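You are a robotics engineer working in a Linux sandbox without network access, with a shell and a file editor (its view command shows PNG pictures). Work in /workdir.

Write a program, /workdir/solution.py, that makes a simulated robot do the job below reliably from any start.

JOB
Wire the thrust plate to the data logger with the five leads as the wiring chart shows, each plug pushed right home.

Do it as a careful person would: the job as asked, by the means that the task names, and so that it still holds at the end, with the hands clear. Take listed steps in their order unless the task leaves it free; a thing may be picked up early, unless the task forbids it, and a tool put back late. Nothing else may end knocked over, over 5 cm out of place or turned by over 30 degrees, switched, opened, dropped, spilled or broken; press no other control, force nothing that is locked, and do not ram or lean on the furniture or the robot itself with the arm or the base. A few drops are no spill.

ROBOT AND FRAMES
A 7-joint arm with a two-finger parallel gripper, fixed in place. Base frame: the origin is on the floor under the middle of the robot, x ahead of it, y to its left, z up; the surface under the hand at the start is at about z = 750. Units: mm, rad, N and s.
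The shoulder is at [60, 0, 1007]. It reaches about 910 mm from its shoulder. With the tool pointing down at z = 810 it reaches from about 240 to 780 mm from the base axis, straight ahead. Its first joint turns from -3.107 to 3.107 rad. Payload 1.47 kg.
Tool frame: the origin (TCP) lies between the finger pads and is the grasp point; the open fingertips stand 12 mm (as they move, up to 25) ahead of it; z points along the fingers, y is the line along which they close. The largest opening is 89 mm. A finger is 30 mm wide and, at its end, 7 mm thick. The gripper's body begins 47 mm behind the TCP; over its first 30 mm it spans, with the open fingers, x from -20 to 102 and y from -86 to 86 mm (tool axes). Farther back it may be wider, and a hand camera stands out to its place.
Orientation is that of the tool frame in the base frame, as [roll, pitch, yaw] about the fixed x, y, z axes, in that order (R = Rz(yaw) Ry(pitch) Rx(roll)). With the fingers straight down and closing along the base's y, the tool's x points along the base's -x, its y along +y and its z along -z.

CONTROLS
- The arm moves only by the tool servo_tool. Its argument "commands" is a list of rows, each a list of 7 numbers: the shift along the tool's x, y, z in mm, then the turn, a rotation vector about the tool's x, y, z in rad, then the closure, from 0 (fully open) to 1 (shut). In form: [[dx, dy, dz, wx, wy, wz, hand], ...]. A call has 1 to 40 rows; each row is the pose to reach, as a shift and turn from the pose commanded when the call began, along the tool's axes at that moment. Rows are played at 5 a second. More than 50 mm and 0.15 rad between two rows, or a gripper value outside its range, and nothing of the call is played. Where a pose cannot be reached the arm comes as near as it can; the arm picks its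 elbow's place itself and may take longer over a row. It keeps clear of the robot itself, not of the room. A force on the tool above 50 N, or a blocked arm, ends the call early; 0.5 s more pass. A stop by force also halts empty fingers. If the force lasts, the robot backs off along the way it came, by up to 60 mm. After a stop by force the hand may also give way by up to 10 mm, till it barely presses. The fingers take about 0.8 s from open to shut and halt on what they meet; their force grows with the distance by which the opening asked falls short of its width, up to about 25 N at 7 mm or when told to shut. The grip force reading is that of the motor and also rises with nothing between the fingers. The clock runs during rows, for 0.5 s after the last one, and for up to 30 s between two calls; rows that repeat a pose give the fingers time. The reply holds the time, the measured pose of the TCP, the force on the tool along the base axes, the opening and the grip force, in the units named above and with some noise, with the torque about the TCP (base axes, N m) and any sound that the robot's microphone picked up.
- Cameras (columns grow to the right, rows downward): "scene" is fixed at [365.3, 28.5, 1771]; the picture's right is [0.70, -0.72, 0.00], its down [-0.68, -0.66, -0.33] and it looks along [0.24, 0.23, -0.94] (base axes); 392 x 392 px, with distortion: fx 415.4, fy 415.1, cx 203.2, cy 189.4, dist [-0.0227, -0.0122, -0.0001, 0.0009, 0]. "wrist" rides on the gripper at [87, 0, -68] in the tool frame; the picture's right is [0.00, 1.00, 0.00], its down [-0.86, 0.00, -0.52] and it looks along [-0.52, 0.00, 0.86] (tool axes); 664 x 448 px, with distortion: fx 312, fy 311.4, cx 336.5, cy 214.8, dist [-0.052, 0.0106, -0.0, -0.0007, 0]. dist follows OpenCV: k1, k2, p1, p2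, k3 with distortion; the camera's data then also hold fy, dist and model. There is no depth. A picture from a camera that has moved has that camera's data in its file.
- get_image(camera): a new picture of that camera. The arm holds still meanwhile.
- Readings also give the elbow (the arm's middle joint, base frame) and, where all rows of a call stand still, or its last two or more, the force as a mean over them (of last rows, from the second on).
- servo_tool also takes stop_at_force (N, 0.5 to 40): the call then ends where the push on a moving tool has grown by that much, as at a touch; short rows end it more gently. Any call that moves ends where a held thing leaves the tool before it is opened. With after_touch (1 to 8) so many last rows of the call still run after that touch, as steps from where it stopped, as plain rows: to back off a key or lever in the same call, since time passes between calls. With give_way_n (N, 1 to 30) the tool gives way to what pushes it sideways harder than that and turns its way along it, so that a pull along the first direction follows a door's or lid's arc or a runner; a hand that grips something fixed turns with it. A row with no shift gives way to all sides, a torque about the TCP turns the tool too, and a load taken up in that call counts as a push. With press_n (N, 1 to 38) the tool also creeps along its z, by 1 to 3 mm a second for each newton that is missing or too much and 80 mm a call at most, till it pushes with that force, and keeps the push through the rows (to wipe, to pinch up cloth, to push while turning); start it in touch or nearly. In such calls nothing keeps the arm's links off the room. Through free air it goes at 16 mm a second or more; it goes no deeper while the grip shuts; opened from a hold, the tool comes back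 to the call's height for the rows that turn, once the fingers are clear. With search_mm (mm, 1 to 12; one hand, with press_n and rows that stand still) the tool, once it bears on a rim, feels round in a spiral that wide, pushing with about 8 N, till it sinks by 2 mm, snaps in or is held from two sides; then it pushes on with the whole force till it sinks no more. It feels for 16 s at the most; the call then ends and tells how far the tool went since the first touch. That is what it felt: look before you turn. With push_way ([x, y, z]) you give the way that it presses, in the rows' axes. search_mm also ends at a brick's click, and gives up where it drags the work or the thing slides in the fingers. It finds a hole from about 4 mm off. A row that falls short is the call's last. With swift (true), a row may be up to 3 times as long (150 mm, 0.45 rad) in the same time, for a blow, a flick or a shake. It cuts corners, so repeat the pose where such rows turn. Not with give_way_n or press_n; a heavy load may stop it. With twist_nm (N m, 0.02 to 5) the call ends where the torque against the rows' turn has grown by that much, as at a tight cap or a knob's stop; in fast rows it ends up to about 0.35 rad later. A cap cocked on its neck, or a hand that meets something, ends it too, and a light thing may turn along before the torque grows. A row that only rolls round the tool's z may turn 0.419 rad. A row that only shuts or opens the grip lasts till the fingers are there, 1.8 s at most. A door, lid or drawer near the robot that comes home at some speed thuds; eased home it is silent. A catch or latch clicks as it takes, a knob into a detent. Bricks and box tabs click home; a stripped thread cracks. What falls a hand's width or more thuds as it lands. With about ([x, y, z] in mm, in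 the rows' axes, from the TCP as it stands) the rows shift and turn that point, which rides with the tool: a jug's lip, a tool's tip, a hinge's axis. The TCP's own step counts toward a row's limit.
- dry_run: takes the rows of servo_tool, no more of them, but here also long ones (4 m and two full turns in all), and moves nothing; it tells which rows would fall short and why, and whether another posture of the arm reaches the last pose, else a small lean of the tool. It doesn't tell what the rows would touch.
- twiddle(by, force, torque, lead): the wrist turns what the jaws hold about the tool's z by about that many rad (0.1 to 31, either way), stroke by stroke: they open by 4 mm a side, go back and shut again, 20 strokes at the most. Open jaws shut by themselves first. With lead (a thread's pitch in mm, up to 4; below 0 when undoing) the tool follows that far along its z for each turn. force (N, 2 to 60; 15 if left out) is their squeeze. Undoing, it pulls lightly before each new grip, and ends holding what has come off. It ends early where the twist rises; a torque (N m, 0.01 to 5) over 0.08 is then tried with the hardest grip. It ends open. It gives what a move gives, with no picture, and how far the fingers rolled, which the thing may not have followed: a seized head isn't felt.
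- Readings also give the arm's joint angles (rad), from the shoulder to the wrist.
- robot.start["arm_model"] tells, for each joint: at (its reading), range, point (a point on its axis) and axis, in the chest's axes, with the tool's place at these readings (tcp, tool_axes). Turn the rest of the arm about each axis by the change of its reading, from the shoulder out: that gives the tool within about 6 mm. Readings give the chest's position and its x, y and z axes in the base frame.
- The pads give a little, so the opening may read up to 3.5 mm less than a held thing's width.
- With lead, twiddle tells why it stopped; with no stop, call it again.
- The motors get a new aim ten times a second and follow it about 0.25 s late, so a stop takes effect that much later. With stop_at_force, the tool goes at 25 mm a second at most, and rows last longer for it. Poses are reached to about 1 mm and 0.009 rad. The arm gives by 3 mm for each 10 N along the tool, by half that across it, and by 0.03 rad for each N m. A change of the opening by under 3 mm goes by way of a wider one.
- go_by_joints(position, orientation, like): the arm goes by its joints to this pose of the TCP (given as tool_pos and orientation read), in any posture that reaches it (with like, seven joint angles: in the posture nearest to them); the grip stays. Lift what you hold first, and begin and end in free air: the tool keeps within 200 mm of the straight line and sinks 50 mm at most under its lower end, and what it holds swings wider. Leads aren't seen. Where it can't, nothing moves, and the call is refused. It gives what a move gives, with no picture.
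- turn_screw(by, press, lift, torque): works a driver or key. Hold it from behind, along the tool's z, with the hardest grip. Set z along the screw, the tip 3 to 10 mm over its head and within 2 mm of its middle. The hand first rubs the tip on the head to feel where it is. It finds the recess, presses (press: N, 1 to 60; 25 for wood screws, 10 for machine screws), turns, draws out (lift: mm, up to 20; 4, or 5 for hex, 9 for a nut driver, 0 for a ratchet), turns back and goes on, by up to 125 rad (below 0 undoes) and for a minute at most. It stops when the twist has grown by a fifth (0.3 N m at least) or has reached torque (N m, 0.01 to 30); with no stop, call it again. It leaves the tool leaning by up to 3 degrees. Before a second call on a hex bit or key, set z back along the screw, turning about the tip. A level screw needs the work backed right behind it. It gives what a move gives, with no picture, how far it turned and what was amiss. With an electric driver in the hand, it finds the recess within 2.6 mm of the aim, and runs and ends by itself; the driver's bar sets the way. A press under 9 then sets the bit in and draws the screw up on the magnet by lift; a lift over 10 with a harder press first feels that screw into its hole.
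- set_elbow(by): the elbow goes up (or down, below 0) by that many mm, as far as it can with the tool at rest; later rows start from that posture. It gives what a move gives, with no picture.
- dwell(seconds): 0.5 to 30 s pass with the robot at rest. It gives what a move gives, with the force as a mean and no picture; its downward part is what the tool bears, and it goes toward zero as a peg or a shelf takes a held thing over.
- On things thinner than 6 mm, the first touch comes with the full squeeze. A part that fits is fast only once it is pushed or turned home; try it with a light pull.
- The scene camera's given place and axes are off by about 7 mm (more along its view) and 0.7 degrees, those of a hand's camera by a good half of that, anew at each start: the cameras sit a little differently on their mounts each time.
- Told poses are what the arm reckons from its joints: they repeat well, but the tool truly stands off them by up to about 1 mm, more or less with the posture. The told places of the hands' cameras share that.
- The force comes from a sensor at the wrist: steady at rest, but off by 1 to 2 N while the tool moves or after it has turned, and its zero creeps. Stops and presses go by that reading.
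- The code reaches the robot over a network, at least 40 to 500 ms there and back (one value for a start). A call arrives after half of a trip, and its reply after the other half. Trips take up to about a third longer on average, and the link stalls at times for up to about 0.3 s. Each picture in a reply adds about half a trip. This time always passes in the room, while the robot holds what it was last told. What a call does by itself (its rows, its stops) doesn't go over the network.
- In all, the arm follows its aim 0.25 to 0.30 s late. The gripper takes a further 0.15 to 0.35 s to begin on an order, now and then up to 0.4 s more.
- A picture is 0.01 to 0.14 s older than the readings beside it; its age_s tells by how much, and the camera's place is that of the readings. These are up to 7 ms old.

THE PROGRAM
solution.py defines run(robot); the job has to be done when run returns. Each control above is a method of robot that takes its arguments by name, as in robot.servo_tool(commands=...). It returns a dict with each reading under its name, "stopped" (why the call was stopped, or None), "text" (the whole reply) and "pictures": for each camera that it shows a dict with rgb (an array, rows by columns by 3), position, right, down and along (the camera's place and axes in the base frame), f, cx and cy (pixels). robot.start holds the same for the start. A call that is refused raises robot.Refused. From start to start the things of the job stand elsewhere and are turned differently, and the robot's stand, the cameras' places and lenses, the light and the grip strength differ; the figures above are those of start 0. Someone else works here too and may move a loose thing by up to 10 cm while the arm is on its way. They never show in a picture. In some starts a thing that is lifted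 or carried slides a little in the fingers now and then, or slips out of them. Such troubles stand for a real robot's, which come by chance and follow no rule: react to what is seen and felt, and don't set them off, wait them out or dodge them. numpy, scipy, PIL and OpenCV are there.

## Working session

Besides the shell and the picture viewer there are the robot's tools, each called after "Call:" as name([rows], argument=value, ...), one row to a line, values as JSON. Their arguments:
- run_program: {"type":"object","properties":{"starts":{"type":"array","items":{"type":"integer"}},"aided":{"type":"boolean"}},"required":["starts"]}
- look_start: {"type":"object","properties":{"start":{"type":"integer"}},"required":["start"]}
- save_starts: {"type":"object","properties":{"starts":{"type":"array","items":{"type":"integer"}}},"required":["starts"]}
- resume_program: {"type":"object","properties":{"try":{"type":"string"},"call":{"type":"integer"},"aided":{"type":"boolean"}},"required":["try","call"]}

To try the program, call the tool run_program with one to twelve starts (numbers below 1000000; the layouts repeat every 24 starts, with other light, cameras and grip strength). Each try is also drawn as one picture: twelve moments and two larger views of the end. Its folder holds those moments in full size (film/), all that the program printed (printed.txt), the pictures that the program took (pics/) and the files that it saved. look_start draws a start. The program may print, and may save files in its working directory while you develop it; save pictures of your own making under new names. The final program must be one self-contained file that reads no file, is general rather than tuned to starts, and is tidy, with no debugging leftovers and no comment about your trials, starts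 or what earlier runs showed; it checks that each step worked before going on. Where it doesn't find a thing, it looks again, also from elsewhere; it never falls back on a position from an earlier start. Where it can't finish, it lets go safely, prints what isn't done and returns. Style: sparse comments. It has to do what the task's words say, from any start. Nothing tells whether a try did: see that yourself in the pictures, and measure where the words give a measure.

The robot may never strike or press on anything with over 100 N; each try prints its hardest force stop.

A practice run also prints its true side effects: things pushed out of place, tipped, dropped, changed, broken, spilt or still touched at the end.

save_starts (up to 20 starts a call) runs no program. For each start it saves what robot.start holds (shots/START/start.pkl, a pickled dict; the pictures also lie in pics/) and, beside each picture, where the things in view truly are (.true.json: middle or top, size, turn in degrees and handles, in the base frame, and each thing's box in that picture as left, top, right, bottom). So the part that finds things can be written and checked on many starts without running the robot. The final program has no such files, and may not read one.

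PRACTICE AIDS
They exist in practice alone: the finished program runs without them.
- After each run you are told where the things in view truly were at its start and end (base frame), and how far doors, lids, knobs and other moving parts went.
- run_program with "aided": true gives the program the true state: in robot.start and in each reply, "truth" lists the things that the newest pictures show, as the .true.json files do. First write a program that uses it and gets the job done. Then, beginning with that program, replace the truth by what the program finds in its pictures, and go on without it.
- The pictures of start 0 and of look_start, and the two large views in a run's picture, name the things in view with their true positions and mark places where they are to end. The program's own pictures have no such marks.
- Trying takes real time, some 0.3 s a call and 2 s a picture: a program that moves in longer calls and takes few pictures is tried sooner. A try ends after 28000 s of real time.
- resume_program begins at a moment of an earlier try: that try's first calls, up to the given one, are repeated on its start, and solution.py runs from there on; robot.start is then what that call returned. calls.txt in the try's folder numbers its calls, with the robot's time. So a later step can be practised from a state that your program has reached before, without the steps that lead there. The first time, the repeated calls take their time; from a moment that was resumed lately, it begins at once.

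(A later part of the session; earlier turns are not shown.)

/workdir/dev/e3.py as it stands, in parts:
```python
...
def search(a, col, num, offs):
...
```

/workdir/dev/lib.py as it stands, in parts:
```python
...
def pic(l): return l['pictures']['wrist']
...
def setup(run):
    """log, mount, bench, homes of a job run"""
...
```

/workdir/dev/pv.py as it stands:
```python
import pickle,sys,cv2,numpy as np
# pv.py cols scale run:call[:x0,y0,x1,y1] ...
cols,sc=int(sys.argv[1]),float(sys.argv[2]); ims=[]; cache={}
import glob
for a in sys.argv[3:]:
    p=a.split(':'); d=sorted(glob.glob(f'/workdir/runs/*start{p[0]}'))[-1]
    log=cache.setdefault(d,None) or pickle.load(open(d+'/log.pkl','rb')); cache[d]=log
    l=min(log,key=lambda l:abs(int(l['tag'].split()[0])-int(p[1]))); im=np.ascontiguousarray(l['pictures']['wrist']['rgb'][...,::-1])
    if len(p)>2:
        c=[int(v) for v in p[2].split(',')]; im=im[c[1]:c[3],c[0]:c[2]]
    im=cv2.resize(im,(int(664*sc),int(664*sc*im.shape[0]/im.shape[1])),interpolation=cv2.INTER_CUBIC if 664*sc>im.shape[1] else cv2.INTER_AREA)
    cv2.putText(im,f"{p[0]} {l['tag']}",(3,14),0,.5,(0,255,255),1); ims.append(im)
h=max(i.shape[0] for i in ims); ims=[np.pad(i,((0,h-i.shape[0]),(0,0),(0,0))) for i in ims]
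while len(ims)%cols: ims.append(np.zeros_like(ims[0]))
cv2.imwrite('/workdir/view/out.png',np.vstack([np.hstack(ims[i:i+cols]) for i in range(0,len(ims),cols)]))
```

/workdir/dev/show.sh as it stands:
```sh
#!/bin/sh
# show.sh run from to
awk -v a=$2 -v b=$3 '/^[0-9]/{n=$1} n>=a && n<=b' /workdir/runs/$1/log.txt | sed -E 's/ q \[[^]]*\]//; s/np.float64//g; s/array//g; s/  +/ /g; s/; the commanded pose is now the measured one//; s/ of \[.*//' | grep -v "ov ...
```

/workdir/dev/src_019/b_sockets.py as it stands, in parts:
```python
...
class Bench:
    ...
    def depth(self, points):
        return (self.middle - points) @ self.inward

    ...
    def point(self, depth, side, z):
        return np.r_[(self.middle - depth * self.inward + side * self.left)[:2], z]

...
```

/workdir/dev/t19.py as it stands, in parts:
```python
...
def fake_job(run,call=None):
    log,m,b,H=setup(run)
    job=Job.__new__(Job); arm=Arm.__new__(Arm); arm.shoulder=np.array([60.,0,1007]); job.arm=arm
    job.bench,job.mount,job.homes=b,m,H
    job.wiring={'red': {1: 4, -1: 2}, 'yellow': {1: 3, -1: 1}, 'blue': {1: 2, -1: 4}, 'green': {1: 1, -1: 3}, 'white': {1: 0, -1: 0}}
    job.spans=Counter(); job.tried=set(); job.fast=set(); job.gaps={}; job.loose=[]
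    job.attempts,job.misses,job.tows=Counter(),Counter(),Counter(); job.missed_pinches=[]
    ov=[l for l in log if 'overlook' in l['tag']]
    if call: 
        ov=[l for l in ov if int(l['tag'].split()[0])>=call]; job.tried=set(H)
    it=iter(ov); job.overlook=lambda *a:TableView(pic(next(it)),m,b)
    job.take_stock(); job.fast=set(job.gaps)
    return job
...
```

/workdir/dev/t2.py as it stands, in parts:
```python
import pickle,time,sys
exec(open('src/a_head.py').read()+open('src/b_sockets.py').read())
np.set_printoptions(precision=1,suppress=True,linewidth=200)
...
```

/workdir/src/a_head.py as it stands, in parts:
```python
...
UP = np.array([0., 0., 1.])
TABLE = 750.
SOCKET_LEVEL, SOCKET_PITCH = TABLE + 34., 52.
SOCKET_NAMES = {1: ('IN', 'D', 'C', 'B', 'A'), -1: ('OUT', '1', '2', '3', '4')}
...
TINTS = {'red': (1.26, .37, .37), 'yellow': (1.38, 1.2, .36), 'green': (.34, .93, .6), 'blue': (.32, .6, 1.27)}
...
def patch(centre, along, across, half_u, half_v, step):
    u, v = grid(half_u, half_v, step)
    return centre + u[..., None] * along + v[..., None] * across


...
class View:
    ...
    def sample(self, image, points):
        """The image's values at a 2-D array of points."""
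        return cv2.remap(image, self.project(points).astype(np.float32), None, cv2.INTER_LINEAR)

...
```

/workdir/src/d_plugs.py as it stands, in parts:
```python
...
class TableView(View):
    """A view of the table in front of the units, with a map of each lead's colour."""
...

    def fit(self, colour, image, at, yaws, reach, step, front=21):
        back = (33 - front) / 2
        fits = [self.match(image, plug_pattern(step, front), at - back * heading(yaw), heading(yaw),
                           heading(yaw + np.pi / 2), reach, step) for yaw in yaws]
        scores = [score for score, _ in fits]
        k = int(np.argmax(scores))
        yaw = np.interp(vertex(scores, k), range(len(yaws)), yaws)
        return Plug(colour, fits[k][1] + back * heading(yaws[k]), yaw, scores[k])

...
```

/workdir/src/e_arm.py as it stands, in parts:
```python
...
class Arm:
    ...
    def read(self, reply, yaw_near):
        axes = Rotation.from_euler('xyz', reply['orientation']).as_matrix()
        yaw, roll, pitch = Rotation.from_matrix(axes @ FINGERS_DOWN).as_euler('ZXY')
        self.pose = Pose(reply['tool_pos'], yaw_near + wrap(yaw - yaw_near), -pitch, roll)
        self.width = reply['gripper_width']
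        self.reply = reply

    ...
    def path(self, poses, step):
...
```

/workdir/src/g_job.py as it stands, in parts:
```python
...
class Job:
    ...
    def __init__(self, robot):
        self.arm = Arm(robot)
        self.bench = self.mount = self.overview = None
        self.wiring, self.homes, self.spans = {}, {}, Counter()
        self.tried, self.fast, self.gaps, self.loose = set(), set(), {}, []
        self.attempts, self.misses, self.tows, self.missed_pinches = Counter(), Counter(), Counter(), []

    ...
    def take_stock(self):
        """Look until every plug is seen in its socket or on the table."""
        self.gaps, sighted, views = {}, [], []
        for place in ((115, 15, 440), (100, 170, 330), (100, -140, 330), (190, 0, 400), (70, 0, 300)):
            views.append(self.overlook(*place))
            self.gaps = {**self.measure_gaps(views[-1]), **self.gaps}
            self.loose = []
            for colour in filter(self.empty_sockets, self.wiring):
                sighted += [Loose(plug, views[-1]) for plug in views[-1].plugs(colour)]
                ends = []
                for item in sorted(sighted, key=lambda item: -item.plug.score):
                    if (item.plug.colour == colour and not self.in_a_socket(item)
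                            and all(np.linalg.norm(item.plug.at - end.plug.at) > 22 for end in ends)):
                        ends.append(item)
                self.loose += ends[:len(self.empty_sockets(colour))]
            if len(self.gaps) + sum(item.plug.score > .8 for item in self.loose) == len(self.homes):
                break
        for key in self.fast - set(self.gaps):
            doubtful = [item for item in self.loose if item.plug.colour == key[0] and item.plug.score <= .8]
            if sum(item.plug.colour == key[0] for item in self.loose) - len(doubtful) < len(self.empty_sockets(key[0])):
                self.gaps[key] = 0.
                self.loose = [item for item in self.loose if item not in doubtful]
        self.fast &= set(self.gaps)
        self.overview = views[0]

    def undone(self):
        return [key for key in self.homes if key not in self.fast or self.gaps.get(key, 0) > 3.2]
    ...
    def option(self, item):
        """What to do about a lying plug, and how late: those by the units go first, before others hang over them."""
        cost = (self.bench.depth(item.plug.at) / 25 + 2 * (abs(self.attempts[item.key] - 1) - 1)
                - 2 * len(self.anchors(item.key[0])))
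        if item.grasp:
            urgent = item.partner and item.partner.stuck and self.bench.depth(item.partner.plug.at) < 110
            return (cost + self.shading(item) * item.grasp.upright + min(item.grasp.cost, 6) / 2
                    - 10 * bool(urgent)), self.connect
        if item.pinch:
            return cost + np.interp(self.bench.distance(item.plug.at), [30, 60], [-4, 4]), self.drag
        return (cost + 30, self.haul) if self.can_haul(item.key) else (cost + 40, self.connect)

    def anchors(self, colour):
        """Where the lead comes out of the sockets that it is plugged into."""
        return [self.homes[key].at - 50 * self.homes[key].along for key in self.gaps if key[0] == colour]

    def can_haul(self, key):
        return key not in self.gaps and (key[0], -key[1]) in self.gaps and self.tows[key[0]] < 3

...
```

View /workdir/view/out.png

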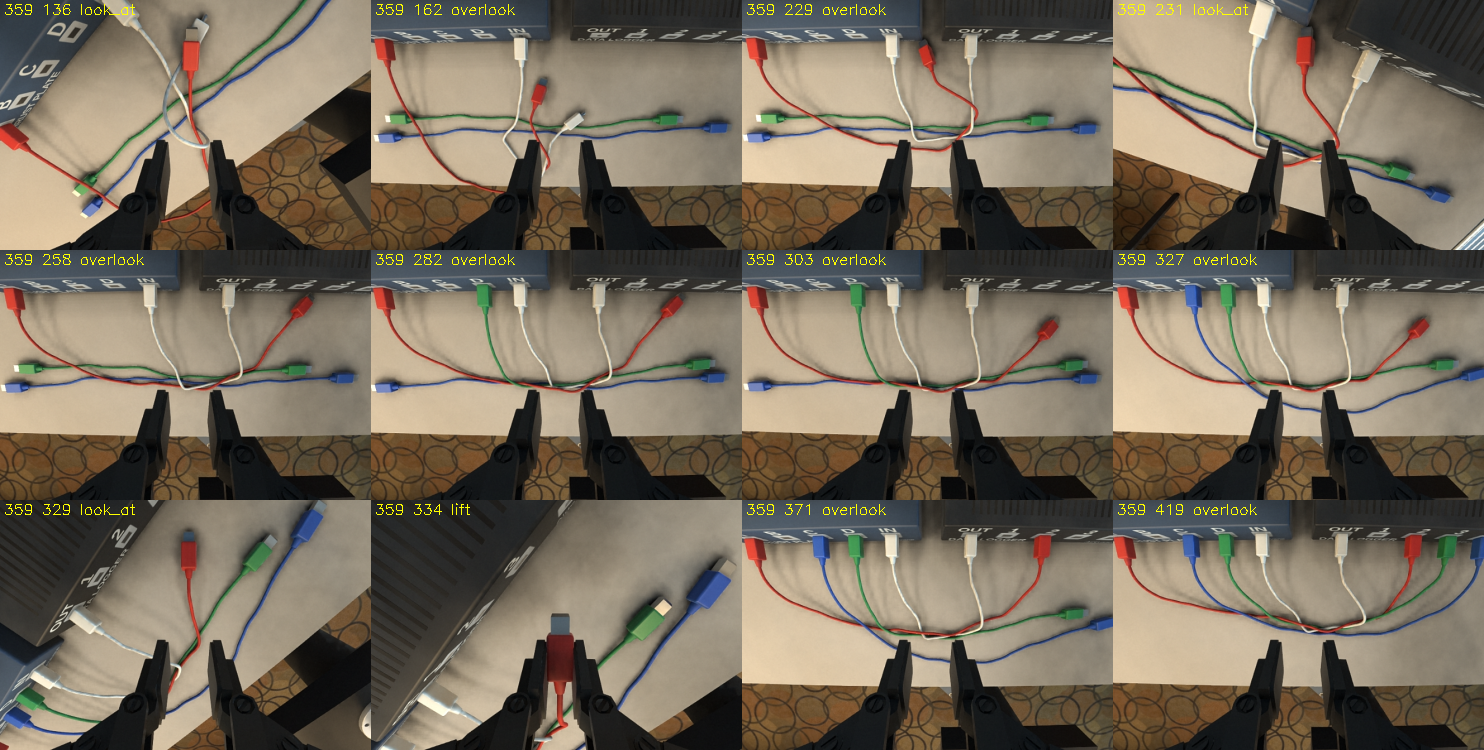

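```bash
cd /workdir; cp -r src dev/src_026; python3 - <<'E'
import re
p='src/d_plugs.py'; s=open(p).read()
s=s.replace('''    def fit(self, colour, image''','''    def outermost(self, colour, bench):
        """The greatest depth at which the lead shows on the strip along the table's near edge."""
        strip = patch(bench.point(EDGE_DEPTH - 40, 0, TABLE + 2), bench.left, bench.inward, 340, 40, 2.)
        seen = (self.sample(self.maps[colour], strip) > .5).sum(1) > 2
        return float(bench.depth(strip[seen, 0]).max(initial=0))

    def fit(self, colour, image''')
open(p,'w').write(s)
p='src/a_head.py'; s=open(p).read()
s=s.replace("TABLE = 750.\n","TABLE, EDGE_DEPTH = 750., 258.\n")
open(p,'w').write(s)
p='src/g_job.py'; s=open(p).read()
s=s.replace("self.bench = self.mount = self.overview = None","self.bench = self.mount = self.overview = self.first_overview = None")
s=s.replace("""        self.overview = views[0]
""","""        self.overview = views[0]
        self.first_overview = self.first_overview or views[0]
""")
s=s.replace("""                - 2 * len(self.anchors(item.key[0])))
""","""                - 2 * len(self.anchors(item.key[0])) - 25 * self.may_fall(item.key[0]))
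""")
s=s.replace('''    def can_haul(self, key):''','''    def may_fall(self, colour):
        """Whether a lead that no socket holds has been pushed out to the table's edge."""
        before, now = (view.outermost(colour, self.bench) for view in (self.first_overview, self.overview))
        return not self.anchors(colour) and now > max(before + 9, EDGE_DEPTH - 22)

    def can_haul(self, key):''')
open(p,'w').write(s)
E
cd dev; cat > t24.py <<'E'
from lib import *
import multiprocessing as mp
cv2.setNumThreads(1)
def one(run):
    log,m,b,H=setup(run)
    out=[];first=None
    for l in log:
        if 'overlook' not in l['tag'] or pic(l)['position'][2]<1170: continue
        v=TableView(pic(l),m,b)
        r={c:round(v.outermost(c,b)) for c in v.maps}
        first=first or r
        t=[f"{c[0]}{first[c]}>{r[c]}" for c in r if r[c]>max(first[c]+9,236)]
        if t: out.append((int(l['tag'].split()[0]),*t))
    return run,out[:5]
runs=[os.path.basename(d) for d in sorted(glob.glob('/workdir/runs/02[236]_start*'))]
with mp.Pool(os.cpu_count()) as pool:
    for run,r in pool.imap(one,runs):
        if r: print(run[-3:],'L',int(run.split('start')[1])%24,r)
E
time python3 t24.py; cd ..; python3 dev/sum.py 026 | grep "351\|355\|379\|350" | cut -c1-500
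```

```text
314 L 2 [(132, 'b0>240'), (148, 'y248>258', 'b0>246'), (163, 'y248>258', 'b0>242'), (178, 'y248>258')]
316 L 4 [(17, 'w238>256'), (95, 'w238>256'), (110, 'w238>256'), (155, 'w238>256'), (196, 'w238>256')]
322 L 10 [(28, 'w194>258'), (41, 'w194>258'), (57, 'w194>258'), (70, 'w194>258'), (85, 'w194>258')]
325 L 13 [(26, 'w214>256'), (42, 'w214>256'), (55, 'w214>256'), (70, 'w214>256'), (85, 'w214>256')]
328 L 16 [(58, 'w234>256'), (71, 'w234>256'), (102, 'w234>256'), (118, 'w234>256'), (133, 'w234>256')]
329 L 17 [(41, 'w0>256')]
331 L 19 [(268, 'y232>244'), (287, 'y232>244')]
333 L 21 [(28, 'w0>256'), (84, 'w0>256'), (144, 'w0>256'), (160, 'w0>256'), (176, 'w0>256')]
335 L 23 [(26, 'w220>256'), (54, 'r0>244', 'y224>250', 'w220>256'), (62, 'r0>258', 'y224>250', 'w220>256'), (72, 'r0>258', 'y224>250', 'w220>258'), (87, 'r0>246', 'y224>248', 'w220>256')]
350 L 14 [(100, 'r0>238'), (115, 'r0>238'), (125, 'r0>258'), (135, 'r0>254'), (151, 'r0>258')]
351 L 15 [(206, 'y230>258', 'g220>242'), (227, 'y230>258')]
355 L 19 [(176, 'y232>244')]
359 L 23 [(54, 'r0>244', 'y226>250'), (64, 'r0>248', 'y226>254'), (75, 'r0>258', 'y226>254'), (91, 'r0>238', 'y226>252'), (102, 'r0>258', 'y226>258')]
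368 L 8 [(81, 'w228>256'), (118, 'w228>256'), (133, 'w228>256'), (149, 'w228>256'), (164, 'w228>256')]
379 L 19 [(151, 'y232>244')]
026_start350 570s w+@13 w15.3 | r-@29 PUTDOWN | r-@42 | r+@57 PUTDOWN | w-@70 | [74 descend>move STOP the force on the tool change] w15.3 PUTDOWN | w-@84 w14.8 | g-@100 | g+@115 PINCH cable w2.8 | r+@125 PINCH | [129 descend>move STOP the force on the tool change] cable w3.6 | g+@135 | b+@151 | r+@167 | b-@183 | y-@198 | y+@213
026_start351 687s b+@13 PUTDOWN | w-@27 PUTDOWN | w-@41 | w+@57 PINCH cable w3.2 | w+@68 push[ 1.6 -0.8 -6. ]snap | r-@84 PUTDOWN | r-@98 | r+@114 | g+@130 | [134 descend>move STOP the force on the tool change] | b+@146 push[ 6.  -1.8  1. ]snap | b-@162 | [166 descend>move STOP the force on the tool change] | g-@184 nograsp | g-@195 PINCH cable w3.2 | [REFUSED 210] | g-@211 | y-@233 | y+@255 push[ 5.6 -0.5  1.4]snap
026_start355 472s r-@13 | r+@28 | w+@43 | w-@59 | g+@74 | [82 insert>move STOP the held thing left the tool] PUTDOWN | g+@88 | b+@104 | g-@120 | b-@135 PINCH cable w6.4 | b-@145 | y-@161 | y+@176
026_start379 384s r-@13 | r+@28 | w+@43 | w-@59 | g+@74 | b+@89 | g-@105 | b-@120 | [124 descend>move STOP the force on the tool change] | y-@136 | y+@151
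real	0m49.338s
user	1m20.433s
sys	0m14.454s
```

```bash
cd /workdir; python3 - <<'E'
p='src/d_plugs.py'; s=open(p).read()
s=s.replace("""bench.point(EDGE_DEPTH - 40, 0, TABLE + 2), bench.left, bench.inward, 340, 40, 2.)
        seen = (self.sample(self.maps[colour], strip) > .5).sum(1) > 2""","""bench.point(EDGE_DEPTH - 44, 0, TABLE + 2), bench.left, bench.inward, 300, 40, 2.)
        seen = (self.sample(self.maps[colour], strip) > .5 + .3 * (colour == 'white')).sum(1) > 2""")
open(p,'w').write(s)
E
cd dev; time python3 t24.py
```

```text
314 L 2 [(87, 'w242>254'), (101, 'w242>254'), (132, 'b0>240'), (148, 'b0>246'), (163, 'b0>242')]
331 L 19 [(268, 'y232>244'), (287, 'y232>244')]
335 L 23 [(54, 'r0>244', 'y224>250'), (62, 'r0>254', 'y224>250'), (72, 'r0>254', 'y224>250'), (87, 'r0>246', 'y224>248'), (103, 'y224>250')]
350 L 14 [(100, 'r0>238'), (115, 'r0>238'), (125, 'r0>254'), (135, 'r0>254'), (151, 'r0>254')]
351 L 15 [(206, 'y230>254', 'g206>242'), (227, 'y230>254')]
355 L 19 [(176, 'y232>244')]
359 L 23 [(54, 'r0>244', 'y226>250'), (64, 'r0>248', 'y226>254'), (75, 'r0>254', 'y226>254'), (91, 'r0>238', 'y226>252'), (102, 'r0>254', 'y226>254')]
365 L 5 [(28, 'w244>254'), (56, 'w244>254'), (101, 'w244>254'), (133, 'w244>254'), (148, 'w244>254')]
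369 L 9 [(87, 'w0>254'), (154, 'w0>254')]
379 L 19 [(151, 'y232>244')]
real	0m39.703s
user	1m13.502s
sys	0m3.850s
```

```bash
cd /workdir; python3 - <<'E'
p='src/d_plugs.py'; s=open(p).read()
s=s.replace("""bench.left, bench.inward, 300, 40, 2.)
        seen = (self.sample(self.maps[colour], strip) > .5 + .3 * (colour == 'white')).sum(1) > 2""","""bench.left, bench.inward, 330, 40, 2.)
        seen = (self.sample(self.maps[colour], strip) > .5).sum(1) > 2""")
open(p,'w').write(s)
p='src/g_job.py'; s=open(p).read()
s=s.replace('''"""Whether a lead that no socket holds has been pushed out to the table's edge."""''','''"""Whether a coloured lead that no socket holds has been pushed out to the table's edge."""''')
s=s.replace("return not self.anchors(colour) and now > max(before + 9, EDGE_DEPTH - 22)","return colour in TINTS and not self.anchors(colour) and now > max(before + 9, EDGE_DEPTH - 22)")
open(p,'w').write(s)
E
sed -i 's/job.missed_pinches=\[\]/job.missed_pinches=[]; job.first_overview=None/' dev/t19.py; dev/build.sh dev
```

```text
1228 /workdir/solution.py
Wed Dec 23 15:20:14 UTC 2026
```

Call:
run_program(starts=[383,407,431,455,403,399])

```text
start 383: the program ran to its end; ended at 500 s after 204 calls; force stops 0; side effects: none; picture: runs/027_start383/film.png
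truly, at the start (base frame, mm): white lead middle [521.0, 181.0, 755.0]; white plug middle [528.0, 372.0, 757.0], turned 176.0 degrees; white plug middle [564.0, 4.0, 758.0], turned 34.0 degrees; red lead middle [533.0, 208.0, 753.0]; red plug middle [553.0, 499.0, 757.0], turned 177.0 degrees; red plug middle [528.0, -83.0, 757.0], turned 1.0 degrees; green lead middle [455.0, 290.0, 753.0]; green plug middle [455.0, 525.0, 757.0], turned 180.0 degrees; green plug middle [455.0, 56.0, 757.0], turned 0.0 degrees; blue lead middle [431.0, 259.0, 753.0]; blue plug middle [420.0, 553.0, 757.0], turned -178.0 degrees; blue plug middle [441.0, -35.0, 757.0], turned 2.0 degrees; yellow lead middle [383.0, 229.0, 753.0]; yellow plug middle [369.0, 463.0, 757.0], turned -177.0 degrees; yellow plug middle [396.0, -5.0, 757.0], turned 3.0 degrees; mug middle [640.0, -320.0, 972.0], turned -120.0 degrees
truly, at the end (base frame, mm): white lead middle [507.0, 212.0, 768.0]; white plug middle [566.0, 296.0, 784.0], turned 89.0 degrees; white plug middle [566.0, 184.0, 785.0], turned 91.0 degrees; red lead middle [463.0, 298.0, 763.0]; red plug middle [568.0, 504.0, 784.0], turned 91.0 degrees; red plug middle [568.0, 80.0, 784.0], turned 89.0 degrees; green lead middle [477.0, 186.0, 769.0]; green plug middle [568.0, 348.0, 784.0], turned 91.0 degrees; green plug middle [568.0, 28.0, 784.0], turned 90.0 degrees; blue lead middle [461.0, 187.0, 763.0]; blue plug middle [568.0, 400.0, 785.0], turned 90.0 degrees; blue plug middle [568.0, -24.0, 784.0], turned 90.0 degrees; yellow lead middle [481.0, 277.0, 771.0]; yellow plug middle [568.0, 452.0, 785.0], turned 91.0 degrees; yellow plug middle [568.0, 132.0, 784.0], turned 90.0 degrees

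start 407: the program ran to its end; ended at 520 s after 219 calls; force stops 0; side effects: none; picture: runs/027_start407/film.png
truly, at the start (base frame, mm): white lead middle [521.0, 181.0, 755.0]; white plug middle [528.0, 372.0, 757.0], turned 176.0 degrees; white plug middle [564.0, 3.0, 758.0], turned 34.0 degrees; red lead middle [533.0, 208.0, 753.0]; red plug middle [553.0, 499.0, 757.0], turned 177.0 degrees; red plug middle [528.0, -83.0, 757.0], turned 1.0 degrees; green lead middle [455.0, 290.0, 753.0]; green plug middle [456.0, 524.0, 757.0], turned 180.0 degrees; green plug middle [455.0, 55.0, 757.0], turned 0.0 degrees; blue lead middle [431.0, 259.0, 753.0]; blue plug middle [421.0, 553.0, 757.0], turned -178.0 degrees; blue plug middle [441.0, -35.0, 757.0], turned 2.0 degrees; yellow lead middle [383.0, 229.0, 753.0]; yellow plug middle [369.0, 463.0, 757.0], turned -177.0 degrees; yellow plug middle [396.0, -5.0, 757.0], turned 3.0 degrees; mug middle [640.0, -320.0, 972.0], turned -120.0 degrees
truly, at the end (base frame, mm): white lead middle [476.0, 210.0, 767.0]; white plug middle [567.0, 296.0, 784.0], turned 90.0 degrees; white plug middle [566.0, 183.0, 784.0], turned 91.0 degrees; red lead middle [462.0, 290.0, 762.0]; red plug middle [568.0, 504.0, 784.0], turned 91.0 degrees; red plug middle [569.0, 80.0, 784.0], turned 90.0 degrees; green lead middle [475.0, 185.0, 771.0]; green plug middle [568.0, 347.0, 784.0], turned 91.0 degrees; green plug middle [568.0, 28.0, 785.0], turned 89.0 degrees; blue lead middle [460.0, 186.0, 764.0]; blue plug middle [568.0, 400.0, 785.0], turned 90.0 degrees; blue plug middle [568.0, -24.0, 784.0], turned 90.0 degrees; yellow lead middle [475.0, 288.0, 772.0]; yellow plug middle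 [569.0, 452.0, 784.0], turned 90.0 degrees; yellow plug middle [568.0, 132.0, 785.0], turned 90.0 degrees

start 431: the program ran to its end; ended at 657 s after 261 calls; force stops 0; side effects: none; picture: runs/027_start431/film.png
truly, at the start (base frame, mm): white lead middle [521.0, 181.0, 755.0]; white plug middle [528.0, 372.0, 757.0], turned 176.0 degrees; white plug middle [564.0, 3.0, 758.0], turned 34.0 degrees; red lead middle [533.0, 208.0, 753.0]; red plug middle [553.0, 499.0, 757.0], turned 177.0 degrees; red plug middle [528.0, -83.0, 757.0], turned 1.0 degrees; green lead middle [455.0, 290.0, 753.0]; green plug middle [456.0, 524.0, 757.0], turned 180.0 degrees; green plug middle [455.0, 55.0, 757.0], turned 0.0 degrees; blue lead middle [431.0, 259.0, 753.0]; blue plug middle [421.0, 553.0, 757.0], turned -178.0 degrees; blue plug middle [441.0, -35.0, 757.0], turned 2.0 degrees; yellow lead middle [383.0, 229.0, 753.0]; yellow plug middle [369.0, 463.0, 757.0], turned -177.0 degrees; yellow plug middle [396.0, -5.0, 757.0], turned 3.0 degrees
truly, at the end (base frame, mm): white lead middle [469.0, 220.0, 768.0]; white plug middle [567.0, 296.0, 784.0], turned 90.0 degrees; white plug middle [566.0, 184.0, 785.0], turned 91.0 degrees; red lead middle [464.0, 289.0, 764.0]; red plug middle [568.0, 503.0, 784.0], turned 93.0 degrees; red plug middle [568.0, 80.0, 785.0], turned 90.0 degrees; green lead middle [476.0, 183.0, 773.0]; green plug middle [569.0, 348.0, 784.0], turned 90.0 degrees; green plug middle [568.0, 28.0, 784.0], turned 90.0 degrees; blue lead middle [460.0, 190.0, 763.0]; blue plug middle [568.0, 399.0, 784.0], turned 92.0 degrees; blue plug middle [568.0, -24.0, 784.0], turned 89.0 degrees; yellow lead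 middle [476.0, 288.0, 770.0]; yellow plug middle [568.0, 451.0, 784.0], turned 91.0 degrees; yellow plug middle [568.0, 132.0, 784.0], turned 90.0 degrees

start 455: the program ran to its end; ended at 1235 s after 565 calls; force stops 1, the hardest at 54 N; side effects: none; picture: runs/027_start455/film.png
truly, at the start (base frame, mm): white lead middle [521.0, 181.0, 755.0]; white plug middle [528.0, 372.0, 757.0], turned 176.0 degrees; white plug middle [564.0, 3.0, 758.0], turned 34.0 degrees; red lead middle [533.0, 208.0, 753.0]; red plug middle [553.0, 499.0, 757.0], turned 177.0 degrees; red plug middle [528.0, -83.0, 757.0], turned 1.0 degrees; green lead middle [455.0, 290.0, 753.0]; green plug middle [456.0, 524.0, 757.0], turned 180.0 degrees; green plug middle [455.0, 55.0, 757.0], turned 0.0 degrees; blue lead middle [431.0, 259.0, 753.0]; blue plug middle [421.0, 553.0, 757.0], turned -178.0 degrees; blue plug middle [441.0, -35.0, 757.0], turned 2.0 degrees; yellow lead middle [383.0, 229.0, 753.0]; yellow plug middle [369.0, 463.0, 757.0], turned -177.0 degrees; yellow plug middle [396.0, -5.0, 757.0], turned 3.0 degrees; mug middle [640.0, -320.0, 972.0], turned -120.0 degrees
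truly, at the end (base frame, mm): white lead middle [493.0, 261.0, 768.0]; white plug middle [566.0, 296.0, 784.0], turned 88.0 degrees; white plug middle [566.0, 184.0, 785.0], turned 35.0 degrees; red lead middle [423.0, 386.0, 761.0]; red plug middle [568.0, 504.0, 784.0], turned 89.0 degrees; red plug middle [548.0, 240.0, 760.0], turned -69.0 degrees; green lead middle [476.0, 196.0, 769.0]; green plug middle [567.0, 347.0, 783.0], turned 92.0 degrees; green plug middle [568.0, 29.0, 784.0], turned 87.0 degrees; blue lead middle [471.0, 194.0, 766.0]; blue plug middle [568.0, 399.0, 784.0], turned 92.0 degrees; blue plug middle [568.0, -24.0, 784.0], turned 89.0 degrees; yellow lead middle [371.0, 93.0, 723.0]; yellow plug middle [568.0, 132.0, 785.0], turned 90.0 degrees
Not done: the red plug is not home in socket 2.
Not done: the yellow plug is not home in socket B.

start 403: the program ran to its end; ended at 435 s after 190 calls; force stops 0; side effects: none; picture: runs/027_start403/film.png
truly, at the start (base frame, mm): white lead middle [546.0, 221.0, 754.0]; white plug middle [544.0, 401.0, 760.0], turned -157.0 degrees; white plug middle [534.0, 38.0, 757.0], turned 11.0 degrees; red lead middle [541.0, 228.0, 753.0]; red plug middle [516.0, 521.0, 757.0], turned -176.0 degrees; red plug middle [561.0, -66.0, 757.0], turned 4.0 degrees; green lead middle [412.0, 203.0, 754.0]; green plug middle [455.0, 433.0, 757.0], turned 169.0 degrees; green plug middle [369.0, -28.0, 757.0], turned -9.0 degrees; blue lead middle [470.0, 351.0, 753.0]; blue plug middle [435.0, 59.0, 757.0], turned -7.0 degrees; yellow lead middle [384.0, 191.0, 753.0]; yellow plug middle [362.0, 424.0, 757.0], turned -174.0 degrees; yellow plug middle [409.0, -41.0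, 757.0], turned 4.0 degrees; mug middle [640.0, -270.0, 972.0], turned -120.0 degrees
truly, at the end (base frame, mm): white lead middle [465.0, 285.0, 767.0]; white plug middle [566.0, 346.0, 785.0], turned 90.0 degrees; white plug middle [567.0, 234.0, 784.0], turned 90.0 degrees; red lead middle [466.0, 331.0, 762.0]; red plug middle [568.0, 553.0, 784.0], turned 91.0 degrees; red plug middle [568.0, 130.0, 784.0], turned 89.0 degrees; green lead middle [476.0, 234.0, 769.0]; green plug middle [568.0, 398.0, 784.0], turned 91.0 degrees; green plug middle [568.0, 78.0, 785.0], turned 89.0 degrees; blue lead middle [466.0, 245.0, 763.0]; blue plug middle [568.0, 450.0, 784.0], turned 90.0 degrees; blue plug middle [568.0, 26.0, 784.0], turned 90.0 degrees; yellow lead middle [475.0, 339.0, 773.0]; yellow plug middle [568.0, 502.0, 785.0], turned 90.0 degrees; yellow plug middle [568.0, 182.0, 784.0], turned 90.0 degrees

start 399: the program ran to its end; ended at 539 s after 232 calls; force stops 0; side effects: none; picture: runs/027_start399/film.png
truly, at the start (base frame, mm): white lead middle [497.0, 190.0, 753.0]; white plug middle [503.0, 382.0, 759.0], turned 177.0 degrees; white plug middle [504.0, -3.0, 757.0], turned 3.0 degrees; red lead middle [471.0, 209.0, 753.0]; red plug middle [446.0, 502.0, 757.0], turned -177.0 degrees; red plug middle [497.0, -85.0, 757.0], turned 5.0 degrees; green lead middle [368.0, 77.0, 753.0]; green plug middle [417.0, 307.0, 757.0], turned 168.0 degrees; blue lead middle [439.0, 254.0, 753.0]; blue plug middle [510.0, 537.0, 757.0], turned 174.0 degrees; blue plug middle [375.0, -31.0, 757.0], turned -14.0 degrees; yellow lead middle [319.0, 197.0, 753.0]; yellow plug middle [314.0, 431.0, 757.0], turned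 -179.0 degrees; yellow plug middle [323.0, -37.0, 757.0], turned 1.0 degrees; mug middle [590.0, -370.0, 972.0], turned -120.0 degrees; mug middle [770.0, -350.0, 972.0], turned -160.0 degrees
truly, at the end (base frame, mm): white lead middle [417.0, 173.0, 768.0]; white plug middle [516.0, 246.0, 785.0], turned 90.0 degrees; white plug middle [516.0, 134.0, 784.0], turned 90.0 degrees; red lead middle [416.0, 233.0, 762.0]; red plug middle [519.0, 454.0, 784.0], turned 91.0 degrees; red plug middle [518.0, 30.0, 784.0], turned 90.0 degrees; green lead middle [426.0, 134.0, 769.0]; green plug middle [518.0, 298.0, 784.0], turned 91.0 degrees; green plug middle [518.0, -22.0, 785.0], turned 90.0 degrees; blue lead middle [416.0, 144.0, 763.0]; blue plug middle [518.0, 350.0, 784.0], turned 90.0 degrees; blue plug middle [518.0, -74.0, 785.0], turned 90.0 degrees; yellow lead middle [425.0, 238.0, 773.0]; yellow plug middle [518.0, 402.0, 785.0], turned 90.0 degrees; yellow plug middle [518.0, 82.0, 785.0], turned 90.0 degrees
```

```bash
cd /workdir; python3 dev/sum.py 027 | cut -c1-1500; grep "overlook PIC" runs/027_start455/log.txt | awk '{printf "%s ", $1}'
```

```text
027_start383 500s w+@13 PUTDOWN | w+@26 TOW | r+@44 PINCH cable w2.9 | w-@54 push[-3.3 -0.6  4. ]NO | [68 insert>wedged STOP the force on the tool change] push[-2.8 -0.5  4.4]NO | r+@82 | r-@97 | g+@112 | g-@128 | b-@143 | b+@158 | y-@173 | y+@188
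027_start399 538s b+@13 PUTDOWN | w-@27 PUTDOWN | w-@41 | w+@56 PINCH cable w3.3 | w+@66 push[-5.1 -1.6 -2. ]NO | [80 insert>wedged STOP the force on the tool change] push[-4.5 -1.7 -1.8]NO | r-@94 PUTDOWN | r-@107 | r+@122 | g+@137 | b+@153 | b-@169 | [173 descend>move STOP the force on the tool change] | g-@186 | y-@201 | y+@216
027_start403 434s r-@13 | r+@28 | w+@43 | w-@59 | g+@74 | b+@89 | b-@105 | [109 descend>move STOP the force on the tool change] | b-@112 | g-@131 | y-@151 | y+@170
027_start407 520s w+@13 PUTDOWN | w+@26 TOW | r+@44 PINCH cable w3.5 | r+@54 | r-@70 PINCH | [74 descend>move STOP the force on the tool change] cable w1.7 | w-@81 | [85 descend>move STOP the force on the tool change] | r-@96 nograsp | r-@100 PINCH cable w2.9 | g+@110 | r-@126 | g-@141 | b-@156 | b+@172 | y-@188 | y+@203
027_start431 656s w+@13 PUTDOWN | w+@26 TOW | r+@44 PINCH cable w3.6 | r+@54 | r-@70 | [74 descend>move STOP the force on the tool change] w0.0 | [76 rise>move STOP the held thing left the tool] | r-@79 | [83 descend>move STOP the force on the tool change] w3.3 | r-@88 PINCH cable w3.6 | w-@98 | g+@113 | [117 descend>move STOP the force on the tool change] | g+@120 | [124 descend>move STOP the force on the tool change] | b-@129 | y+@144 | b+@160 | [164 descend>move STOP the force on the tool change] | b+@167 | g-@183 | r-@198 | y-@214 | g+@229 UNPLUG pop UNPLUG TOW | g+@245
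027_start455 1235s w+@13 PUTDOWN | w+@26 TOW | r+@44 PINCH cable w3.2 | r+@54 | y-@70 | r-@85 | [89 descend>move STOP the force on the tool change] PUTDOWN | g+@99 | b+@115 | r-@131 PINCH | [135 descend>move STOP the force on the tool change] cable w3.2 | b-@141 | w-@156 PINCH cable w3.2 | g-@176 | r-@199 PINCH | [203 descend>move STOP the force on the tool change] cable w3.2 | w-@209 | [214 take>grip STOP the force on the tool passed] w4.8 | r-@226 PINCH cable w2.8 | w-@236 PUTDOWN | r-@258 PINCH cable w3.2 | [264 drag>move STOP the force on the tool change] | r-@277 PINCH cable w2.8 | [283 drag>move STOP the force on the tool change] | r-@297 PINCH cable w2.8 | [303 drag>move STOP the force on the tool change] | r-@317 PINCH cable w2.8 | [323 drag>move STOP the force on the tool change] | w-@337 w15.2 push[-3.7  0.4  1. ]NO | [350 insert>wedged STOP the force on the tool change] push[-3.   0.9  1.4]NO w15.2 | r-@381 PINCH cable w3.2 | r-@399 PINCH cable w3.2 | y+@417 unseen | y+@429 unseen | y+@441 PINCH cable w27.2 | y+@454 PINCH cable w27.2 | y+@467 UNPLUG pop UNPLUG TOW | y+@491 unseen | y+@503 unseen | y+@515 PINCH cable w26.8 | y+@528 PINCH cable w26.8 | y+@541 UNPLUG pop UNPLUG TOW
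13 26 44 54 70 85 99 115 131 141 156 167 169 172 174 176 191 193 195 197 199 209 218 220 222 224 226 236 250 252 254 256 258 269 271 273 275 277 288 291 293 295 297 308 311 313 315 317 328 331 333 335 337 357 359 361 363 365 373 375 377 379 381 391 393 395 397 399 409 411 413 415 417 421 423 425 427 429 433 435 437 439 441 446 448 450 452 454 459 461 463 465 467 483 485 487 489 491 495 497 499 501 503 507 509 511 513 515 520 522 524 526 528 533 535 537 539 541 557 559 561 563 565 
```

```bash
cd /workdir; python3 dev/pv.py 4 .56 455:54 455:70 455:85 455:99 455:115 455:131 455:141 455:156 455:167 455:191 455:209 455:218 455:236 455:250 455:269 455:328 455:373 455:409 455:421 455:557
```

```text
(no output)
```

View /workdir/view/out.png

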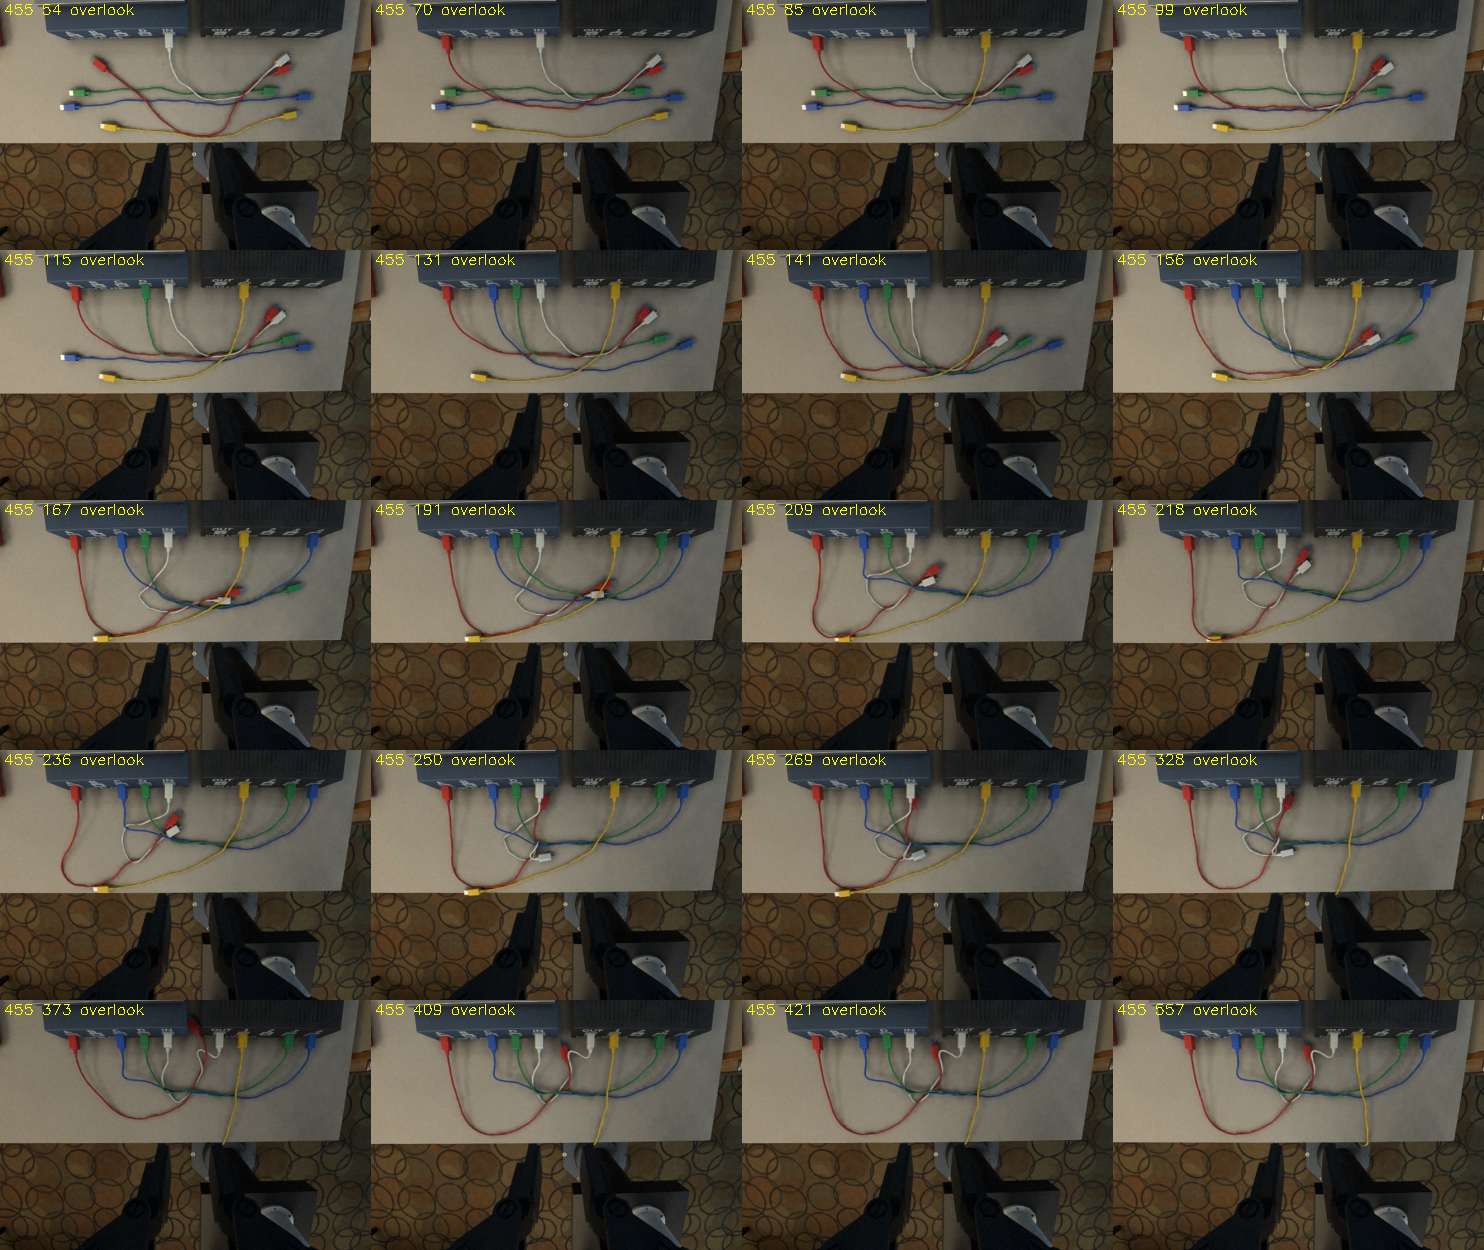

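```bash
cd /workdir; dev/show.sh 027_start455 70 70 330 | tail -2;  dev/show.sh 027_start455 85 99 200 | cut -c1-330;  python3 dev/pv.py 3 .72 455:87 455:92 455:99 383:56 383:61 407:83
```

```text
 STOCK {('red', 1): (-0.2), ('white', 1): (0.2)} [('red', 0.93), ('yellow', 0.89), ('yellow', 0.85), ('green', 0.96), ('green', 0.95), ('blue', 0.93), ('blue', 0.89), ('white', 0.96)]
 CHOOSE ('yellow', -1) connect [393.7 -4.1 757.5] -80.0
85 take_stock>overlook PIC 22
 STOCK {('red', 1): (0.0), ('yellow', -1): (-0.3), ('white', 1): (0.4)} [('red', 0.94), ('yellow', 0.86), ('green', 0.97), ('green', 0.94), ('blue', 0.92), ('blue', 0.89), ('white', 0.96)]
 CHOOSE ('red', -1) connect [506.1 21.5 757.5] -67.0
87 connect>look_at PIC 23
 PLUG [507. 23.5 757.5] -65.9 0.97 (([-65.9, 9.7, 14.3]), 27.0, ([18.6, 0. , 30. ]), (11.0))
88 descend>move t 216.1 [497.6 29.9 869.9] [-66. 9.8 14.3] F [ 0. -0.2 -0.4] w 26.8 
89 descend>move t 220.7 [498.6 29.4 785.2] [-66. 9.9 14.3] F [-0.1 0.1 1. ] w 26.8 stopped in row 19: the force on the tool changed by as much as was asked; the commanded pose now lies on the row's li
90 take>grip t 222.3 [498.6 29.7 786. ] [-65.9 9.9 14.5] F [-0.1 0.1 2.9] w 17.2 
91 lift>move t 223.7 [497.7 29.3 834.9] [-65.9 9.9 14.3] F [-0.4 0.1 -0.3] w 17.2 
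92 connect>lift PIC 24
93 shed>move t 227.3 [480.3 70.3 864.8] [-65.9 9.8 14.4] F [0. 0. 0.] w 17.2 
94 put_down>move t 228.9 [500.4 94.1 835.7] [-65.9 9.8 14.2] F [0. 0.2 0.1] w 17.2 
95 put_down>move t 231.9 [500.7 93.9 786.3] [-66. 9.8 14.3] F [ 0. -0.4 0.1] w 17.2 stopped in row 11: the force on the tool changed by as much as was asked; the commanded pose now lies on the row's l
96 release>grip t 233.4 [500.7 94. 786.3] [-65.9 9.8 14.2] F [-0.1 -0.2 -0.1] w 26.8 
97 rise>move t 235.0 [499.9 93.5 874.6] [-65.8 9.8 14.3] F [ 0.4 -0.7 -0.3] w 26.8 
99 take_stock>overlook PIC 25
 STOCK {('red', 1): (0.0), ('yellow', -1): (-0.5), ('white', 1): (0.0)} [('red', 0.93), ('yellow', 0.86), ('green', 0.97), ('green', 0.94), ('blue', 0.94), ('blue', 0.89), ('white', 0.96)]
 CHOOSE ('green', 1) connect [456. 523.5 757.5] 90.0
```

View /workdir/view/out.png

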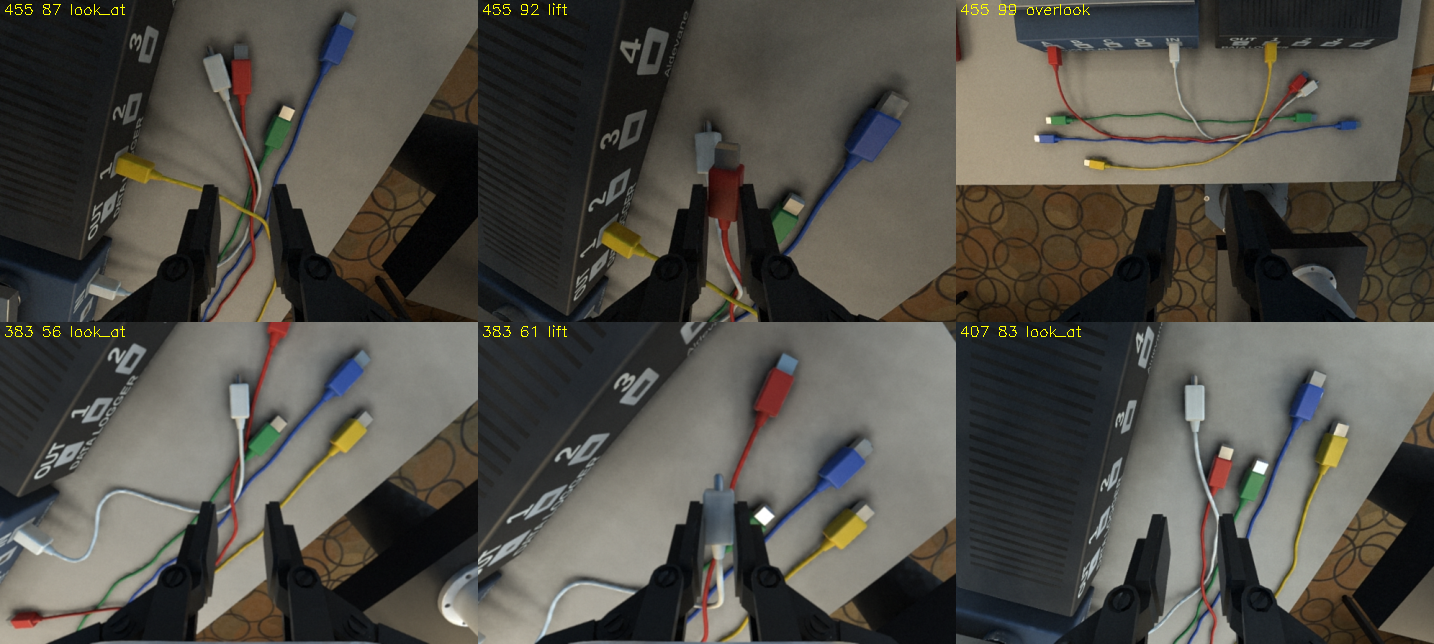

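```bash
cd /workdir/dev; cat > t25.py <<'E'
import re,glob,collections
rows=[];up=[]
for d in sorted(glob.glob('/workdir/runs/02[0-9]_start*')+glob.glob('/workdir/runs/019_start*')):
    L=open(d+'/log.txt').read().split('\n')
    for i,l in enumerate(L):
        if l.startswith('  PLUG') and 'None' not in l:
            l2=re.sub(r'np.float64|array','',l); n=[float(x) for x in re.findall(r'-?\d+\.?\d*',l2)]
            yaw,pitch,roll,op,nx,ny,nz=n[5:12]
            ws=[(m.split()[0],float(re.search(r' w ([\d.]+)',m).group(1))) for m in L[i+1:i+8] if 'lift>move' in m]
            col=[m for m in L[i-4:i] if 'CHOOSE' in m]
            if ws:
                if abs(roll)>1: rows.append((abs(roll),pitch,ws[0][1],nz,d[-3:],ws[0][0],col[0].split("'")[1][0] if col else '?'))
                else: up.append(ws[0][1])
import numpy as np
print('upright',len(up),np.percentile(up,[1,5,25,50,75,95,99]))
by=collections.defaultdict(list)
for r in rows: by[r[0]].append(r)
for k in sorted(by): print(k,' '.join(f'{r[2]}{r[6]}(p{r[1]:.0f})' for r in sorted(by[k],key=lambda r:r[2])))
E
python3 t25.py
```

```text
upright 622 [14.8 16.6 16.8 17.1 17.2 17.3 17.3]
4.6 15.3w(p34) 16.8w(p26) 17.2b(p2) 17.2w(p26) 17.2w(p17) 17.5r(p2) 17.6g(p10) 17.6r(p10)
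7.4 17.0w(p2) 17.0r(p2) 17.0r(p2) 17.1w(p2) 17.2r(p17) 17.2w(p2) 17.2w(p2) 17.3w(p2) 17.5r(p10) 17.6r(p2) 17.6r(p17) 17.6b(p2) 17.6w(p2) 17.7w(p2) 17.7w(p2) 17.8r(p17) 17.9b(p2) 17.9w(p2) 18.0r(p2) 18.0r(p10) 18.0r(p2) 18.0w(p2) 18.1r(p2) 18.2w(p2)
10.3 17.6r(p10) 17.7r(p26) 17.7w(p10) 17.8r(p2) 17.8w(p2) 17.8w(p10) 17.9w(p10) 17.9r(p10) 17.9b(p2) 17.9g(p26) 18.0r(p2) 18.0w(p2) 18.0r(p26) 18.0r(p2) 18.0w(p17) 18.0r(p26) 18.0w(p2) 18.0w(p10) 18.0b(p2) 18.1w(p10) 18.1r(p10) 18.1w(p10) 18.2b(p2) 18.2r(p10) 18.3w(p2) 18.3w(p2) 18.3b(p2) 18.5r(p2) 18.5w(p2)
14.3 0.0r(p2) 17.1r(p10) 17.2r(p10) 17.6w(p2) 18.0r(p10) 18.0w(p2) 18.0w(p2) 18.0w(p2) 18.0w(p2) 18.1b(p2) 18.2r(p2) 18.3w(p2) 18.3r(p2) 18.3r(p2) 18.3r(p2) 18.4r(p2) 18.4r(p2) 18.4w(p2) 18.4r(p2) 18.5r(p2) 18.5r(p2) 18.5r(p2) 18.5r(p2) 18.5w(p2) 18.5r(p2) 18.5r(p2) 18.5w(p2) 18.5w(p2) 18.5w(p2) 18.5r(p2) 18.7r(p2) 18.7r(p2) 18.8w(p2) 18.9r(p2) 18.9r(p2) 19.2w(p2)
17.8 18.3r(p2) 18.3r(p2) 18.4w(p2) 18.4r(p2) 18.5w(p2) 18.5w(p2) 18.5w(p2) 18.5w(p2) 18.5r(p2) 18.5w(p2) 18.5w(p2) 18.5r(p2) 18.6w(p2) 18.6r(p2) 18.7r(p2) 18.8r(p2) 18.8r(p2) 18.9w(p2) 18.9r(p2) 19.2w(p2)
```

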